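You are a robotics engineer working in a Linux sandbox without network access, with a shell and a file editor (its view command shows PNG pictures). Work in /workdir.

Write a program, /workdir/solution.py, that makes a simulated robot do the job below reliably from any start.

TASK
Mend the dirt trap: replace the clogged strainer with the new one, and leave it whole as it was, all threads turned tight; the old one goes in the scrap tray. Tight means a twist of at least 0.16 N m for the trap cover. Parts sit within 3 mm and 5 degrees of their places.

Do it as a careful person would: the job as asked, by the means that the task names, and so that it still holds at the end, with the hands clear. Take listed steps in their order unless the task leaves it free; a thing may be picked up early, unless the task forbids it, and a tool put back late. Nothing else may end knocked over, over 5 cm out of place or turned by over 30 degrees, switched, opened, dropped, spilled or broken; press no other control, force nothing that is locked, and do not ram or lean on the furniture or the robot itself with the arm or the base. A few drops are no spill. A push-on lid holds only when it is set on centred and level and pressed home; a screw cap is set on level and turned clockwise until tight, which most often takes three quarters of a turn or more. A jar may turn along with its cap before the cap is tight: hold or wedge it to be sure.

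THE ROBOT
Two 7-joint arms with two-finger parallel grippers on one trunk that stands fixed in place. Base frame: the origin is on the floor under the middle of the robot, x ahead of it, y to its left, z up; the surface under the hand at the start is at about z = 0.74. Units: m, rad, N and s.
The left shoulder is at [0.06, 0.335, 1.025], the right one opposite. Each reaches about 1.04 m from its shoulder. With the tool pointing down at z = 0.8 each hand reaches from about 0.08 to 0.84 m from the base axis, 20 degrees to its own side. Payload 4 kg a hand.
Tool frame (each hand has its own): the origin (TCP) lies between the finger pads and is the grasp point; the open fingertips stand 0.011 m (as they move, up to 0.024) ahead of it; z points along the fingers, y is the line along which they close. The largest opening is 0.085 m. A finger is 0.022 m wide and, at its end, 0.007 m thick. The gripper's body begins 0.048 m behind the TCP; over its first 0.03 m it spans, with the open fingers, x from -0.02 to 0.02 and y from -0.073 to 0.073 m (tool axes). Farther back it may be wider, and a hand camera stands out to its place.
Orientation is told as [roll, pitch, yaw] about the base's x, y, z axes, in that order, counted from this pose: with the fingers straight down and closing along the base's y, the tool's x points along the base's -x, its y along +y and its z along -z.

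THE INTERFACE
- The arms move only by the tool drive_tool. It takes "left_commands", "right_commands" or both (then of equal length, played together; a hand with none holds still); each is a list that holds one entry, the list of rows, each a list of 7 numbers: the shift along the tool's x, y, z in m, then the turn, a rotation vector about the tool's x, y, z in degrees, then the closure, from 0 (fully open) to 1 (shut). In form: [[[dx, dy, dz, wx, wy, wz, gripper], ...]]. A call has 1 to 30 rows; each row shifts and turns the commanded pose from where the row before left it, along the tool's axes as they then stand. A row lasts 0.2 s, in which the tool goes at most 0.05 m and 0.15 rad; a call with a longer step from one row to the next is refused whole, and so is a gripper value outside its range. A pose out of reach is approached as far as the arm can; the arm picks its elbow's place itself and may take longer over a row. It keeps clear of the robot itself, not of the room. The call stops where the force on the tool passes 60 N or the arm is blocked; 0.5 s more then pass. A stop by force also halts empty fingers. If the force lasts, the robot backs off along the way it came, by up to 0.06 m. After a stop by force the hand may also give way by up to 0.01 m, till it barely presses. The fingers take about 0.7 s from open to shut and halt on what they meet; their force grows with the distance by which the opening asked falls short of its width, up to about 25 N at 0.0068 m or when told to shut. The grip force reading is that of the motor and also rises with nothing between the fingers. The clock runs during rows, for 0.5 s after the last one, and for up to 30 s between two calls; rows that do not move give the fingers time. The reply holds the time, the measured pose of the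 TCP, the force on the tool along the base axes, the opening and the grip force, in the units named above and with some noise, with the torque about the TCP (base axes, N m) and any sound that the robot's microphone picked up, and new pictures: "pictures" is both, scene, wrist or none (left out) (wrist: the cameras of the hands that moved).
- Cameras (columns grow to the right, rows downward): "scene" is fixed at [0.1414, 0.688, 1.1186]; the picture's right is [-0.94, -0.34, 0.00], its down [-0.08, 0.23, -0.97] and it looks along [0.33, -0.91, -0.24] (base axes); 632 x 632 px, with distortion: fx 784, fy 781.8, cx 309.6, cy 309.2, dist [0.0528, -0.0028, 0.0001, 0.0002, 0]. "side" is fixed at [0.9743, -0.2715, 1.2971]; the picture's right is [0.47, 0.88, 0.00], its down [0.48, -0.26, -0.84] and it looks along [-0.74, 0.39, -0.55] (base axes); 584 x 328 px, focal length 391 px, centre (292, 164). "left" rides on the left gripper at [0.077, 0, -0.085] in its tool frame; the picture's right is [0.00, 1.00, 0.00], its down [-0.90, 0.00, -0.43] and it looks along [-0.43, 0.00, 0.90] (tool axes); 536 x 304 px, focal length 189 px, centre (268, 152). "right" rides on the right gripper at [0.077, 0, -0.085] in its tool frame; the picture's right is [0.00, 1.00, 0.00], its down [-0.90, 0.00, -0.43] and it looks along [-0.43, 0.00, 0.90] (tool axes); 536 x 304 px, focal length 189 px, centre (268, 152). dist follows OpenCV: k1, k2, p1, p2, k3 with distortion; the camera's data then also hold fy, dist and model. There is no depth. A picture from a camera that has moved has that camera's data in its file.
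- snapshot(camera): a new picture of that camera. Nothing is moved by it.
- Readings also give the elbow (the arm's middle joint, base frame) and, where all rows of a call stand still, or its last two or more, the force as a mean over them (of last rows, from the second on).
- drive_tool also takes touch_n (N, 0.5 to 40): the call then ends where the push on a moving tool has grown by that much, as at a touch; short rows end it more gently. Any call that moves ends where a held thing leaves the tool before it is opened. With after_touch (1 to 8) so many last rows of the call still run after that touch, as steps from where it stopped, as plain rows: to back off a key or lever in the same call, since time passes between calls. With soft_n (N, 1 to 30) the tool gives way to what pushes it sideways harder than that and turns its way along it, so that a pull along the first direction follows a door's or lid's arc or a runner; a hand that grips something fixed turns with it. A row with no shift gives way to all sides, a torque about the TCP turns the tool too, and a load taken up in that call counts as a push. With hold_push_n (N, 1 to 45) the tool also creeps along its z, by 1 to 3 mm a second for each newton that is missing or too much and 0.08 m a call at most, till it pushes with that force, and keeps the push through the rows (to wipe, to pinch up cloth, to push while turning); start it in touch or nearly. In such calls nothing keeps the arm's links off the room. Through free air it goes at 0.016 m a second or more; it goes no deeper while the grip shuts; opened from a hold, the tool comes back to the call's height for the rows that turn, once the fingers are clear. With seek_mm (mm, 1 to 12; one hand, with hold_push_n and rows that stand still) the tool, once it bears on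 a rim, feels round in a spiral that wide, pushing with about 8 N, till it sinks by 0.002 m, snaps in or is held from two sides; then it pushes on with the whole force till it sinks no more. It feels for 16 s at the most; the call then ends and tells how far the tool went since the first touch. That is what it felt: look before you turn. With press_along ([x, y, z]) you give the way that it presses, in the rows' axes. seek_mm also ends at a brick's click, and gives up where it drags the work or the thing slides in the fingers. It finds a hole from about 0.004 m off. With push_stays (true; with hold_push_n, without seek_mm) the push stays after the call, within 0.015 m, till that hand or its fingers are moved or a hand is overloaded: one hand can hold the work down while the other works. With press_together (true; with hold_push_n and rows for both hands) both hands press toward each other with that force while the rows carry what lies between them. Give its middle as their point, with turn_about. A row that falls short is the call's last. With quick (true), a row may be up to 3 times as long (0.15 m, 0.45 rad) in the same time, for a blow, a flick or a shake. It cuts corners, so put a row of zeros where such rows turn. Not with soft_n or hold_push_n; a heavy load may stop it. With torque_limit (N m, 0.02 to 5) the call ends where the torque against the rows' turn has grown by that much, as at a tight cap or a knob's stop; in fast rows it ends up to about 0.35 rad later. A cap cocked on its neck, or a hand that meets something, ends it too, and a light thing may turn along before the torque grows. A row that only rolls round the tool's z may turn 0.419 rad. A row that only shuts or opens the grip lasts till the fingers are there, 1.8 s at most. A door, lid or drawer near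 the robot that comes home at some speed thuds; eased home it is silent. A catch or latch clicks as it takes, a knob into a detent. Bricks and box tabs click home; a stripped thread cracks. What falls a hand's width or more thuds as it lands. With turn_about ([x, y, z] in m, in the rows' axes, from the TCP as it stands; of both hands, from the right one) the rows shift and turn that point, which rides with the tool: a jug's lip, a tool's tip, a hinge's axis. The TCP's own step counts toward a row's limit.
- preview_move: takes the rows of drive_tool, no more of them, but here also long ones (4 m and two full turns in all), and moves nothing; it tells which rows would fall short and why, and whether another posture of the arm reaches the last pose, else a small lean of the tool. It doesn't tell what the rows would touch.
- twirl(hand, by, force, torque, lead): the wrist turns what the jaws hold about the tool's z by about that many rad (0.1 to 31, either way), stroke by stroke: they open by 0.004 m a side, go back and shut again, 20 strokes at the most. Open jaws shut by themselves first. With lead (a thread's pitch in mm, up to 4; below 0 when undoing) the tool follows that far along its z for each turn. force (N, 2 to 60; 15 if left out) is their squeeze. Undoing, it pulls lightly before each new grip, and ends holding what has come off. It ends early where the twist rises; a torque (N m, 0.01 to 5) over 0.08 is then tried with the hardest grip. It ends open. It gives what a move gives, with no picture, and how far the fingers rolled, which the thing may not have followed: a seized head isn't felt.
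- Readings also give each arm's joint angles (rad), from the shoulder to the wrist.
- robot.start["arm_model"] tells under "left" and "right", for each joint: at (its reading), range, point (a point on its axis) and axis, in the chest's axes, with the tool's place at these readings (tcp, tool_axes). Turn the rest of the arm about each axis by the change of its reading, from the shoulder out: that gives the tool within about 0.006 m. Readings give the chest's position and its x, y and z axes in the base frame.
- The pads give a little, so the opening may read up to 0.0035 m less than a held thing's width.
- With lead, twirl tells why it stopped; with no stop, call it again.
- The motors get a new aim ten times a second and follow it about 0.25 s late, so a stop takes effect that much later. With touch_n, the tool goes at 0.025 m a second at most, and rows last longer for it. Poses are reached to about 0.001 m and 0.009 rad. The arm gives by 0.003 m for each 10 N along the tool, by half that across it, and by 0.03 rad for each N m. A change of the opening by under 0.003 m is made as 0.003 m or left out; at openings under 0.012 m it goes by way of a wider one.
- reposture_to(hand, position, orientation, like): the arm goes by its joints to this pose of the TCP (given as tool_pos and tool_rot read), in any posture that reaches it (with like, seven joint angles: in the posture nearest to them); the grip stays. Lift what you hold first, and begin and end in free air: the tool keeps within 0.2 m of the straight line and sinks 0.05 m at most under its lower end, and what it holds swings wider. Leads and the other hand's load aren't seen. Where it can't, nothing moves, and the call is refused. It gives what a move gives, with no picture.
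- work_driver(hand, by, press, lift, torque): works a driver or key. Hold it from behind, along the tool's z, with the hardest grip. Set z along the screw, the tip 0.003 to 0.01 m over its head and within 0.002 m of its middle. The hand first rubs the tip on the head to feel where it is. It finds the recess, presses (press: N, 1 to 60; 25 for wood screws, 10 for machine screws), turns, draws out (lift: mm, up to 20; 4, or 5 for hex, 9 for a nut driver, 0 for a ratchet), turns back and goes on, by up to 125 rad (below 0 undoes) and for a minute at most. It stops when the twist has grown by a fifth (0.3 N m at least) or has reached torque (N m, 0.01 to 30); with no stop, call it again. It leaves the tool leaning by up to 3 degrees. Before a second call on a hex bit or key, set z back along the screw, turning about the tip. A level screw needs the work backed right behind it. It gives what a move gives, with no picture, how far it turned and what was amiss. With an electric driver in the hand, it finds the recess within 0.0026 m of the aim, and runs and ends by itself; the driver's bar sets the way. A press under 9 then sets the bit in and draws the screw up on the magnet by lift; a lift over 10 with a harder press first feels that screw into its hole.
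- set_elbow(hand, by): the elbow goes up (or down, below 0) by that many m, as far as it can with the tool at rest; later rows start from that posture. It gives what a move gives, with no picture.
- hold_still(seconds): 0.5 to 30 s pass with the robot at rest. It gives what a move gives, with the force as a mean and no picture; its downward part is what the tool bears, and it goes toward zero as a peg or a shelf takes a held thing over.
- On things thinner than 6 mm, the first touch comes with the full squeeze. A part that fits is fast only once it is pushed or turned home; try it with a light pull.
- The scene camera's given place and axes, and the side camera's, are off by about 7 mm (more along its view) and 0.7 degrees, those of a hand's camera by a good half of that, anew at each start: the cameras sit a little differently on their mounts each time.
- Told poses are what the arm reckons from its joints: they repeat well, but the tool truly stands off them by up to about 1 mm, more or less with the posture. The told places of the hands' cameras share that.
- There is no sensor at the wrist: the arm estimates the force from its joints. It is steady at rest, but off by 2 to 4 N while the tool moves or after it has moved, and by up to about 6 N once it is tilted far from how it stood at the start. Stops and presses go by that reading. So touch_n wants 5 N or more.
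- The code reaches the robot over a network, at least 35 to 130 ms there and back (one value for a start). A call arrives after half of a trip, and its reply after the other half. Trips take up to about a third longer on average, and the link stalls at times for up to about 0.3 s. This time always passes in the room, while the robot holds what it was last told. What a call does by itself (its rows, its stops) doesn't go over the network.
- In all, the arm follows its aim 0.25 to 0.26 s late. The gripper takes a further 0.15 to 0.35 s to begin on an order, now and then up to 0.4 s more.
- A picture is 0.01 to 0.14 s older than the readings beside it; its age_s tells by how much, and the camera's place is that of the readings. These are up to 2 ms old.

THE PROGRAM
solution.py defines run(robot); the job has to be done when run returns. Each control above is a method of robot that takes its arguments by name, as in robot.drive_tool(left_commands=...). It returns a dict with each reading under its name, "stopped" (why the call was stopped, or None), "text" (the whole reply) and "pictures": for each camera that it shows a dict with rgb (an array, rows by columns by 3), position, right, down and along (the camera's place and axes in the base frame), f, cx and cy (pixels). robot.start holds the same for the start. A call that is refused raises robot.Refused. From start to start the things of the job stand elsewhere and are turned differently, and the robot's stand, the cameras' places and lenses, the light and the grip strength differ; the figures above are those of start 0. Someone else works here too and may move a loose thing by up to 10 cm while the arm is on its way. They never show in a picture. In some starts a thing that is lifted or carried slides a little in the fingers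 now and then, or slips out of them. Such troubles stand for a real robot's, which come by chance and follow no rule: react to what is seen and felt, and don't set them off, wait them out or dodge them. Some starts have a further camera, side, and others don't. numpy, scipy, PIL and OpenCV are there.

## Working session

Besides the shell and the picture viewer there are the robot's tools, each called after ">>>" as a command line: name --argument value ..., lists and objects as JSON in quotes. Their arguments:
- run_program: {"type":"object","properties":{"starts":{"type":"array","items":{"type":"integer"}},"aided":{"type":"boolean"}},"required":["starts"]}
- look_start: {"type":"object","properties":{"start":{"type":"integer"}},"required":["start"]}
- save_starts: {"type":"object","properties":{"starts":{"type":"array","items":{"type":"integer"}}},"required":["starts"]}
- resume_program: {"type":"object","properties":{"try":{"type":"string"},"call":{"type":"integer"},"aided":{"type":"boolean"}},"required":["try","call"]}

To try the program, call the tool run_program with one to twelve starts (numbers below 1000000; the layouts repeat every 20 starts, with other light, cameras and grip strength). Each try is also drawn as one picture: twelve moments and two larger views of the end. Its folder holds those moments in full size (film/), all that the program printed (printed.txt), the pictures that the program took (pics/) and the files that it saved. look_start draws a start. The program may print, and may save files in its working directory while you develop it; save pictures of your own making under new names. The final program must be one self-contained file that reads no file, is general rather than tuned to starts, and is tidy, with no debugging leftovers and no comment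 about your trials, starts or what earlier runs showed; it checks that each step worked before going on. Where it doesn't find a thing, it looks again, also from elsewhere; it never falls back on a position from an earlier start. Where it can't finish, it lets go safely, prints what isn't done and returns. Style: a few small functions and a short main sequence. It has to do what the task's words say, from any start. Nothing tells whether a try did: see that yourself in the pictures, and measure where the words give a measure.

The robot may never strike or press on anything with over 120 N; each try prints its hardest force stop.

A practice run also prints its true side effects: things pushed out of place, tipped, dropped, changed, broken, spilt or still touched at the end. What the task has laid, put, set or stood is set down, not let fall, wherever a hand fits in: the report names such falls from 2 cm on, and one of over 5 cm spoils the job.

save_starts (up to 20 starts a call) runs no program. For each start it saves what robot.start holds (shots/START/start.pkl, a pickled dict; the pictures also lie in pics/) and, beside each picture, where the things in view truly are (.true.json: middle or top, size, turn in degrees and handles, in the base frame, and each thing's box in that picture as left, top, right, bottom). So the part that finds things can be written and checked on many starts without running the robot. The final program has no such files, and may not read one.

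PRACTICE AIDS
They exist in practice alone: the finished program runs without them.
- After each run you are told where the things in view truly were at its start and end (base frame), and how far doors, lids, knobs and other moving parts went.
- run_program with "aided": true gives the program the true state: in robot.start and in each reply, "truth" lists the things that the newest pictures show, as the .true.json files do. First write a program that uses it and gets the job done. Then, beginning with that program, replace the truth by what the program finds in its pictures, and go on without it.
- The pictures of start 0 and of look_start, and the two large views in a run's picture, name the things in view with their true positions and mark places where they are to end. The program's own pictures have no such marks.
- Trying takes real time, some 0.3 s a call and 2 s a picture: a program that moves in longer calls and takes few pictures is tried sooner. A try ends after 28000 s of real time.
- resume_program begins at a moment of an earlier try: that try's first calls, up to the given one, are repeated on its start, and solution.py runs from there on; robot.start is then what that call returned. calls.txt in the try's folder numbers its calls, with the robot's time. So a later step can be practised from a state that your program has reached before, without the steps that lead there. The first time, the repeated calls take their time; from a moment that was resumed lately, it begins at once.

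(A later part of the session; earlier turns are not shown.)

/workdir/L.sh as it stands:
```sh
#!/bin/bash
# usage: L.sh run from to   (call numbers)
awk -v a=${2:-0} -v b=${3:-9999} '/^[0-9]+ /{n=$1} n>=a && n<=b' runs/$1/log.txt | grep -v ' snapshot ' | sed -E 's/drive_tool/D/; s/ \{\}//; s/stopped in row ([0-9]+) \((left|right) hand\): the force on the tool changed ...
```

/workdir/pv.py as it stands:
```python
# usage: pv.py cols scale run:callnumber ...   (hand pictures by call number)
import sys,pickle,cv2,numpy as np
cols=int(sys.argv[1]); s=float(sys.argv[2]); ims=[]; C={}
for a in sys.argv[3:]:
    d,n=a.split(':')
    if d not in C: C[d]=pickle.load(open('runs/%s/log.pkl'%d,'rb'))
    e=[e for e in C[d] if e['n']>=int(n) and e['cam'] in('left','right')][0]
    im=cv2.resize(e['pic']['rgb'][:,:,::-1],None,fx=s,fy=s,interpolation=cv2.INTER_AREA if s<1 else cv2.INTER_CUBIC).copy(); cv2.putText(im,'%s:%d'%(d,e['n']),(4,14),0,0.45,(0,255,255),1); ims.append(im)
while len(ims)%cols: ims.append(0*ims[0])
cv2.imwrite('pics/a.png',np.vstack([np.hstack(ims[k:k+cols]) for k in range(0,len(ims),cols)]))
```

>>> run_program --starts '[14,15,16,17,18,19]' --aided true

```text
start 14: the program ran to its end; ended at 1009 s after 698 calls; force stops 0; side effects: trap strainer on the floor; picture: runs/023_start14/film.png
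truly, at the start (base frame, m): new strainer middle [0.412, 0.055, 0.768], turned -87.0 degrees; trap cover middle [0.52, -0.04, 0.812], turned 180.0 degrees; trap scrap top [0.675, 0.0, 0.744], turned -180.0 degrees; scrap tray middle [0.675, 0.0, 0.754], turned -180.0 degrees
truly, at the end (base frame, m): new strainer middle [0.569, 0.641, 0.015], turned 139.0 degrees; trap cover middle [0.52, -0.04, 0.818], turned 18.0 degrees; clogged strainer middle [0.675, 0.024, 0.772], turned 175.0 degrees; trap scrap top [0.674, 0.015, 0.744], turned 177.0 degrees; scrap tray middle [0.674, 0.015, 0.754], turned 177.0 degrees; dial lid middle [0.92, -0.1, 0.746], turned 180.0 degrees
DROP #79 cov from r0.085 z0.846 -> went 0.183, r0.249 z0.765 tilt 90; seen lying
DROP #104 clo from r0.070 z0.862 -> went 0.097, r0.167 z0.772 tilt 0; seen standing
DROP #215 new from r0.072 z0.862 -> went 0.641, r0.681 z0.015 tilt 90; seen None
STUCK new strainer not found [0.569, 0.641, 0.015] 215
   long new strainer trap 104 217
STUCK new strainer not found [0.569, 0.641, 0.015] 307
STUCK new strainer not found [0.569, 0.641, 0.015] 402
DROP #442 cov from r0.241 z0.809 -> went 0.122, r0.244 z0.765 tilt 90; seen lying
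STUCK the cover did not get to its place 602
   long cover trap 404 604
DROP #629 cov from r0.170 z0.808 -> went 0.043, r0.127 z0.765 tilt 90; seen lying

start 15: the program ran to its end; ended at 891 s after 635 calls; force stops 0; side effects: trap strainer on the floor; trap cover on the floor; picture: runs/023_start15/film.png
truly, at the start (base frame, m): new strainer middle [0.35, -0.077, 0.768], turned -158.0 degrees; trap cover middle [0.47, -0.09, 0.812], turned -180.0 degrees; trap scrap top [0.625, -0.05, 0.744], turned -180.0 degrees; scrap tray middle [0.625, -0.05, 0.754], turned -180.0 degrees
truly, at the end (base frame, m): new strainer middle [1.541, 0.788, 0.015], turned -143.0 degrees; trap cover middle [0.517, -1.916, 0.025], turned -72.0 degrees; clogged strainer middle [0.625, -0.05, 0.772], turned 165.0 degrees; trap scrap top [0.625, -0.05, 0.744], turned -180.0 degrees; scrap tray middle [0.625, -0.05, 0.754], turned -180.0 degrees; dial lid middle [0.87, -0.15, 0.746], turned -180.0 degrees
DROP #129 cov from r0.048 z0.863 -> went 0.049, r0.001 z0.818 tilt 0; seen fitted
   long cover bench 12 147
DROP #170 clo from r0.046 z0.862 -> went 0.046, r0.001 z0.798 tilt 0; seen fitted
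DROP #218 new from r0.049 z0.862 -> went 0.059, r0.108 z0.768 tilt 0; seen standing
DROP #365 new from r0.001 z0.863 -> went 1.384, r1.385 z0.015 tilt 90; seen None
STUCK new strainer not found [1.541, 0.788, 0.015] 365
   long new strainer trap 255 367
DROP #387 cov from r0.048 z0.862 -> went 0.132, r0.180 z0.762 tilt 180; seen upturned
DROP #540 cov from r0.084 z0.846 -> went 1.753, r1.826 z0.025 tilt 89; seen None
STUCK cover not found [0.517, -1.916, 0.025] 540
STUCK cover not found [0.517, -1.916, 0.025] 633

start 16: the program ran to its end; ended at 935 s after 643 calls; force stops 0; side effects: trap clogged on the floor; trap cover on the floor; trap clogged was dropped, not set down; picture: runs/023_start16/film.png
truly, at the start (base frame, m): new strainer middle [0.459, -0.198, 0.768], turned 162.0 degrees; trap cover middle [0.47, -0.09, 0.812], turned -180.0 degrees; trap scrap top [0.625, -0.05, 0.744], turned -180.0 degrees; scrap tray middle [0.625, -0.05, 0.754], turned -180.0 degrees
truly, at the end (base frame, m): new strainer middle [0.471, -0.09, 0.798], turned 13.0 degrees; trap cover middle [1.128, -0.651, 0.025], turned 101.0 degrees; trap scrap top [0.638, -0.049, 0.744], turned 179.0 degrees; scrap tray middle [0.638, -0.049, 0.754], turned 179.0 degrees; dial lid middle [0.87, -0.15, 0.746], turned -180.0 degrees
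DROP #75 cov from r0.069 z0.863 -> went 0.086, r0.155 z0.762 tilt 180; seen upturned
DROP #185 clo from r0.069 z0.862 -> went 0.364, r0.394 z0.028 tilt 180; seen None
STUCK clogged strainer not found [0.569, 0.293, 0.028] 185
   long clogged strainer tray 75 187
DROP #213 new from r0.043 z0.862 -> went 0.071, r0.095 z0.755 tilt 90; seen lying
DROP #303 new from r0.072 z0.862 -> went 0.053, r0.103 z0.755 tilt 90; seen lying
DROP #423 cov from r0.024 z0.862 -> went 0.150, r0.163 z0.762 tilt 0; seen standing
DROP #548 cov from r0.070 z0.861 -> went 0.800, r0.867 z0.025 tilt 90; seen None
STUCK cover not found [1.128, -0.651, 0.025] 548
STUCK cover not found [1.128, -0.651, 0.025] 641

start 17: the program ran to its end; ended at 695 s after 477 calls; force stops 0; side effects: none; picture: runs/023_start17/film.png
truly, at the start (base frame, m): new strainer middle [0.303, -0.017, 0.768], turned 130.0 degrees; trap cover middle [0.47, 0.01, 0.812], turned -180.0 degrees; trap scrap top [0.625, 0.05, 0.744], turned -180.0 degrees; scrap tray middle [0.625, 0.05, 0.754], turned -180.0 degrees
truly, at the end (base frame, m): new strainer middle [0.47, 0.01, 0.798], turned 69.0 degrees; trap cover middle [0.47, 0.01, 0.818], turned -105.0 degrees; clogged strainer middle [0.624, 0.05, 0.758], turned -13.0 degrees; trap scrap top [0.625, 0.05, 0.744], turned -180.0 degrees; scrap tray middle [0.625, 0.05, 0.754], turned -180.0 degrees
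DROP #75 cov from r0.088 z0.857 -> went 0.179, r0.266 z0.765 tilt 90; seen lying
DROP #98 clo from r0.046 z0.862 -> went 0.199, r0.172 z0.755 tilt 90; seen lying
DROP #144 new from r0.073 z0.862 -> went 0.090, r0.117 z0.755 tilt 90; seen lying
DROP #250 new from r0.074 z0.863 -> went 0.031, r0.105 z0.768 tilt 0; seen standing
DROP #288 cov from r0.225 z0.808 -> went 0.015, r0.238 z0.765 tilt 90; seen lying
DROP #359 cov from r0.065 z0.862 -> went 0.218, r0.281 z0.762 tilt 180; seen upturned
DROP #380 cov from r0.263 z0.813 -> went 0.069, r0.210 z0.765 tilt 90; seen lying
   long cover trap 359 477

start 18: the program ran to its end; ended at 1005 s after 660 calls; force stops 0; side effects: trap cover on the floor; picture: runs/023_start18/film.png
truly, at the start (base frame, m): new strainer middle [0.398, 0.111, 0.768], turned 68.0 degrees; trap cover middle [0.47, -0.04, 0.812], turned 180.0 degrees; trap scrap top [0.625, 0.0, 0.744], turned -180.0 degrees; scrap tray middle [0.625, 0.0, 0.754], turned -180.0 degrees
truly, at the end (base frame, m): 
DROP #162 cov from r0.068 z0.862 -> went 1.634, r1.685 z0.025 tilt 90; seen None
STUCK cover not found [0.322, -1.718, 0.025] 162
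   long cover bench 12 164
DROP #187 clo from r0.068 z0.862 -> went 0.151, r0.184 z0.755 tilt 90; seen lying
DROP #241 new from r0.067 z0.862 -> went 0.082, r0.127 z0.755 tilt 90; seen lying
DROP #331 new from r0.023 z0.861 -> went 0.084, r0.107 z0.755 tilt 90; seen lying
STUCK cover not found [0.322, -1.718, 0.025] 472
STUCK cover not found [0.322, -1.718, 0.025] 565
STUCK cover not found [0.322, -1.718, 0.025] 658

start 19: the program ran to its end; ended at 964 s after 611 calls; force stops 0; side effects: trap scrap was pushed out of place; picture: runs/023_start19/film.png
truly, at the start (base frame, m): new strainer middle [0.235, 0.049, 0.768], turned 89.0 degrees; trap cover middle [0.42, 0.01, 0.812], turned 180.0 degrees; trap scrap top [0.408, 0.137, 0.744], turned -45.0 degrees; scrap tray middle [0.408, 0.137, 0.754], turned -45.0 degrees
truly, at the end (base frame, m): new strainer middle [0.204, 0.107, 0.755], turned 41.0 degrees; trap cover middle [0.42, 0.01, 0.818], turned -96.0 degrees; clogged strainer middle [0.357, 0.179, 0.759], turned 124.0 degrees; trap scrap top [0.355, 0.179, 0.744], turned -56.0 degrees; scrap tray middle [0.355, 0.179, 0.754], turned -56.0 degrees; dial lid middle [0.82, -0.05, 0.746], turned 180.0 degrees
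DROP #75 cov from r0.044 z0.861 -> went 0.043, r0.001 z0.818 tilt 0; seen fitted
DROP #116 clo from r0.085 z0.862 -> went 0.056, r0.102 z0.755 tilt 90; seen lying
DROP #259 new from r0.001 z0.861 -> went 0.237, r0.237 z0.755 tilt 89; seen None
STUCK new strainer not found [0.204, 0.107, 0.755] 259
STUCK new strainer not found [0.204, 0.107, 0.755] 352
STUCK new strainer not found [0.204, 0.107, 0.755] 441
DROP #472 cov from r0.022 z0.863 -> went 0.213, r0.232 z0.762 tilt 180; seen upturned
DROP #556 cov from r0.044 z0.862 -> went 0.044, r0.001 z0.818 tilt 0; seen fitted
DROP #594 cov from r0.067 z0.862 -> went 0.050, r0.116 z0.762 tilt 0; seen standing
```

```bash
cd /workdir && cat > S.sh <<'EOF'
#!/bin/bash
# outline of a log: S.sh run from to
awk -v a=${2:-0} -v b=${3:-9999} '/^[0-9]+ /{n=$1} n>=a && n<=b && !/^[0-9]+ /{print n": "$0}' runs/$1/log.txt | grep -v '## search\|## take\|## lower\|## bare_place\|## tray_place' | sed -E "s/stopped in row ([0-9]+) \((left|right) hand\): the force on the tool changed by as much.*/TOUCH/; s/'\.', //g; s/ +/ /g; s/ strainer//" | grep -v TOUCH | cut -c1-${4:-150}
EOF
chmod +x S.sh; ./S.sh 023_start14 440 520; echo; ./S.sh 023_start19 95 175
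```

```text
441: SEE cover (0.41, [0.765, -0.0558], 0.74, 'lying', 0.41) | true ([0.763, -0.059, 0.765], 0.735, 90)
442: >>> DROP #442 cov from r0.241 z0.809 -> went 0.122, r0.244 z0.765 tilt 90; seen lying
442: ## tip ['cover', '.']
444: ## shift ['cover', [0.6198, -0.1483], 0.74, 1.4857]
452: >>> Trying again: the cover is not in the fingers.
457: SEE cover (0.43, [0.766, -0.0549], 0.74, 'lying', 0.39) | true ([0.765, -0.058, 0.765], 0.736, 90)
457: ## tip ['cover', '.']
459: ## shift ['cover', [0.6162, -0.147], 0.74, 1.5068]
467: >>> Trying again: the cover is not in the fingers.
472: SEE cover (0.45, [0.7656, -0.0514], 0.74, 'lying', 0.37) | true ([0.764, -0.054, 0.765], 0.735, 90)
472: ## tip ['cover', '.']
474: ## shift ['cover', [0.6154, -0.147], 0.74, 1.5319]
482: >>> Trying again: the cover is not in the fingers.
487: SEE cover (0.44, [0.7652, -0.0482], 0.74, 'lying', 0.36) | true ([0.764, -0.051, 0.765], 0.736, 90)
487: ## tip ['cover', '.']
489: ## shift ['cover', [0.6176, -0.1476], 0.74, 1.5346]
497: >>> Trying again: the cover is not in the fingers.
502: SEE cover (0.41, [0.764, -0.0444], 0.74, 'lying', 0.35) | true ([0.763, -0.047, 0.765], 0.736, 90)
502: ## tip ['cover', '.']
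504: ## shift ['cover', [0.6209, -0.1446], 0.74, 1.5504]
512: >>> Trying again: the cover is not in the fingers.
517: SEE cover (0.41, [0.7632, -0.0407], 0.74, 'lying', 0.36) | true ([0.762, -0.044, 0.765], 0.735, 90)
517: ## tip ['cover', '.']
520: right hand out of reach, approached as far as the arm can: row 3 (row 3: joint 4 at its end (1 is at the shoulder); short by 0.002 m and 0.052 ra

95: SEE clogged (0.49, [0.4204, 0.0111], 0.7716, 'fitted', 0.0) | true ([0.42, 0.01, 0.798], 0.77, 0)
99: ## shift ['clogged', [0.4078, 0.1369], 0.744]
109: >>> Trying again: the clogged is not in the fingers.
113: SEE clogged (0.54, [0.4685, 0.1025], 0.74, 'lying', 0.58) | true ([0.468, 0.101, 0.755], 0.736, 90)
115: SEE clogged (0.48, [0.4665, 0.1024], 0.74, 'lying', 0.59) | true ([0.468, 0.101, 0.755], 0.736, 90)
116: >>> DROP #116 clo from r0.085 z0.862 -> went 0.056, r0.102 z0.755 tilt 90; seen lying
120: ## shift ['clogged', [0.4077, 0.1388], 0.744]
136: SEE clogged (0.65, [0.4091, 0.1391], 0.74, 'lying', 0.59) | true ([0.409, 0.138, 0.754], 0.736, 90)
140: ## shift ['clogged', [0.356, 0.1799], 0.744]
156: SEE clogged (0.34, [0.3561, 0.1806], 0.74, 'lying', 0.59) | true ([0.357, 0.179, 0.758], 0.74, 90)
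156: ## bring ['new', 'trap']
158: SEE new (0.5, [0.2313, 0.0527], 0.74, 'standing', 0.0) | true ([0.235, 0.049, 0.768], 0.74, 0)
160: SEE new (0.46, [0.2354, 0.0507], 0.74, 'standing', 0.0) | true ([0.235, 0.049, 0.768], 0.74, 0)
160: ## shift ['new', [0.4202, 0.0109], 0.77]
166: SEE new (0.47, [0.236, 0.0518], 0.74, 'standing', 0.0) | true ([0.235, 0.049, 0.768], 0.74, 0)
171: >>> Trying again: the new is not in the fingers.
175: SEE new None | true ([0.204, 0.107, 0.755], 0.733, 89)
```

```bash
cd /workdir && ./L.sh 023_start14 444 454 | cut -c1-200; echo; ./L.sh 023_start19 116 136 | sed -E 's/ q\[[^]]*\]//'; echo; ./L.sh 023_start19 166 173 | sed -E 's/ q\[[^]]*\]//'; grep "SEE new" runs/023_start19/log.txt | sed -n 4,12p; python pv.py 2 1 023_start19:113 023_start19:136 023_start19:175 023_start19:177 023_start14:441 023_start14:444
```

```text
## shift ['cover', '.', [0.6198, -0.1483], 0.74, 1.4857]
445  D t662.6 r [0.6922, -0.1019, 0.9714] [-0.001, 0.002, -2.787] F[-0.1, 0.7, 1.2] q[0.5, 1.1, 0.8, 0.5, -0.7, 1.8, 0.2] w0.0784/0.0
## take ['cover', '.', '.', [0.6198, -0.1483]]
447  D t663.9 r [0.6928, -0.1027, 0.9714] [-0.002, 0.0, -2.789] F[0.0, 0.9, 1.8] q[0.5, 1.1, 0.8, 0.4, -0.7, 1.8, 0.2] w0.0725/0.0
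448  D t667.2 r [0.7633, -0.0573, 0.8727] [-0.231, 0.007, 1.979] F[-1.2, 1.4, 1.0] q[0.6, 1.2, 1.0, 0.7, -0.9, 1.3, -1.2] w0.0725/0.0
449  D {'touch_n': 10} t669.8 r [0.7625, -0.0559, 0.8253] [-0.231, 0.005, 1.981] F[-1.1, 1.3, 2.8] q[0.6, 1.2, 1.0, 0.7, -1.0, 1.2, -1.2] w0.0725/0.0
450  D t670.6 r [0.7626, -0.0563, 0.8254] [-0.231, 0.007, 1.979] F[-1.1, 1.2, 2.8] q[0.6, 1.2, 1.0, 0.7, -1.0, 1.2, -1.2] w0.0725/0.1
451  D {'touch_n': 10} t673.2 r [0.7627, -0.0565, 0.7762] [-0.229, 0.007, 1.979] F[0.2, 1.2, 1.9] q[0.6, 1.3, 0.9, 0.8, -1.0, 1.2, -1.2] w0.0725/0.1
452  D t675.0 r [0.7631, -0.0573, 0.776] [-0.229, 0.006, 1.979] F[-0.6, 1.6, 2.3] q[0.6, 1.3, 0.9, 0.8, -1.0, 1.2, -1.2] w0.0496/43.8
>>> Trying again: the cover is not in the fingers.
453  D {'touch_n': 6} t676.7 r [0.7639, -0.0567, 0.7753] [-0.229, 0.006, 1.981] F[-0.8, 1.1, 1.9] q[0.6, 1.3, 0.9, 0.8, -1.0, 1.2, -1.2] w0.0496/43.5
      TOUCH row 5
454  D t677.9 r [0.7632, -0.0573, 0.7746] [-0.229, 0.006, 1.979] F[-0.2, 1.0, 2.0] q[0.6, 1.3, 0.9, 0.8, -1.0, 1.2, -1.2] w0.0725/0.1

>>> DROP #116 clo from r0.085 z0.862 -> went 0.056, r0.102 z0.755 tilt 90; seen lying
## tray_place [[0.4202, 0.0109]]
117  D t181.9 l [0.4195, 0.01, 0.9706] [-0.009, -0.002, 2.415] F[0.4, 1.2, 0.4] w0.0591/0.1
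## tray_place [[0.412, 0.1309]]
119  D t183.9 l [0.412, 0.1315, 0.971] [0.0, 0.004, 2.611] F[1.3, 0.0, 1.7] w0.0591/0.0
## shift ['clogged strainer', '.', [0.4077, 0.1388], 0.744]
121  D t184.9 l [0.4378, 0.1205, 0.9709] [-0.001, -0.002, 2.627] F[-1.1, 0.0, 1.1] w0.0591/0.1
## take ['clogged strainer', '.', '.', [0.4077, 0.1388]]
123  D t185.9 l [0.4374, 0.1203, 0.9708] [-0.001, 0.0, 2.627] F[-0.8, -0.2, 1.1] w0.0591/0.0
124  D t188.2 l [0.4672, 0.1023, 0.8732] [-0.002, 0.004, -2.545] F[0.5, 1.0, 1.4] w0.0591/0.0
125  D {'touch_n': 10} t191.6 l [0.4665, 0.102, 0.806] [-0.002, 0.004, -2.547] F[0.5, 1.3, 1.8] w0.0591/0.1
126  D t192.5 l [0.4665, 0.1019, 0.8062] [0.0, 0.004, -2.547] F[0.4, 1.0, 1.9] w0.0591/0.0
127  D {'touch_n': 10} t194.8 l [0.4667, 0.1026, 0.7697] [-0.002, 0.004, -2.547] F[-0.6, -0.2, 1.4] w0.0591/0.1
128  D t200.4 l [0.4667, 0.1026, 0.7702] [-0.005, 0.004, -2.546] F[-0.6, 0.0, 2.0] w0.032/23.9
129  D t202.1 l [0.467, 0.103, 0.8499] [0.0, 0.003, -2.546] F[-0.1, 0.9, -0.2] w0.032/23.6
130  D t203.8 l [0.4077, 0.1385, 0.8725] [0.0, 0.003, -2.546] F[0.9, 0.3, 0.2] w0.032/24.1
## lower [0.7632]
131  D {'touch_n': 8} t208.1 l [0.4087, 0.1387, 0.7861] [0.0, 0.003, -2.546] F[0.0, 0.5, 0.7] w0.032/23.7
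132  D {'touch_n': 6} t211.1 l [0.408, 0.1391, 0.7701] [-0.007, 0.003, -2.545] F[-0.3, -0.2, 2.1] w0.032/23.8
      TOUCH row 11
133  D t212.6 l [0.4081, 0.1392, 0.7701] [0.001, 0.002, -2.545] F[0.1, -0.5, 1.4] w0.0581/0.1
134  D t214.6 l [0.4073, 0.1395, 0.873] [0.003, 0.002, -2.545] F[0.5, 0.8, 1.7] w0.0581/0.1
## search ['clogged strainer']
135  D t216.9 l [0.4076, 0.1396, 0.8728] [0.003, 0.002, 2.625] F[1.1, 0.1, 2.0] w0.0581/0.0
      SEE clogged strainer (0.65, [0.4091, 0.1391], 0.74, 'lying', 0.59) | true ([0.409, 0.138, 0.754], 0.736, 90)
## tray_place [[0.4202, 0.0109]]

      SEE new strainer (0.47, [0.236, 0.0518], 0.74, 'standing', 0.0) | true ([0.235, 0.049, 0.768], 0.74, 0)
167  D t262.7 l [0.236, 0.0522, 0.8321] [0.0, -0.002, 1.22] F[0.2, 0.8, 1.1] w0.0584/0.1
168  D {'touch_n': 10} t264.8 l [0.2358, 0.0519, 0.7979] [0.0, -0.003, 1.218] F[-0.3, 0.9, 1.8] w0.0584/0.0
169  D t266.7 l [0.2357, 0.052, 0.7979] [0.0, -0.003, 1.218] F[-0.3, 0.8, 2.0] w0.029/23.9
170  D t268.0 l [0.2355, 0.052, 0.857] [0.0, -0.004, 1.22] F[0.0, 1.2, -0.1] w0.029/23.4
171  D t271.0 l [0.4209, 0.0112, 0.8718] [0.0, -0.002, 1.218] F[-0.4, 0.1, 0.3] w0.0597/0.1
>>> Trying again: the new strainer is not in the fingers.
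172  D t271.9 l [0.4206, 0.011, 0.8722] [-0.002, -0.002, 1.218] F[-0.2, 0.2, 0.6] w0.0597/0.1
173  D t272.8 l [0.4207, 0.0113, 0.8734] [-0.002, -0.002, 1.218] F[0.2, -0.2, 0.5] w0.0597/0.0
## search ['new strainer']
      SEE new strainer None | true ([0.204, 0.107, 0.755], 0.733, 89)
      SEE new strainer None | true ([0.204, 0.107, 0.755], 0.733, 89)
      SEE new strainer None | true ([0.204, 0.107, 0.755], 0.733, 89)
      SEE new strainer None | true ([0.204, 0.107, 0.755], 0.733, 89)
      SEE new strainer None | true ([0.204, 0.107, 0.755], 0.733, 89)
      SEE new strainer None | true ([0.204, 0.107, 0.755], 0.733, 89)
      SEE new strainer None | true ([0.204, 0.107, 0.755], 0.733, 89)
      SEE new strainer None | true ([0.204, 0.107, 0.755], 0.733, 89)
      SEE new strainer None | true ([0.204, 0.107, 0.755], 0.733, 89)
```

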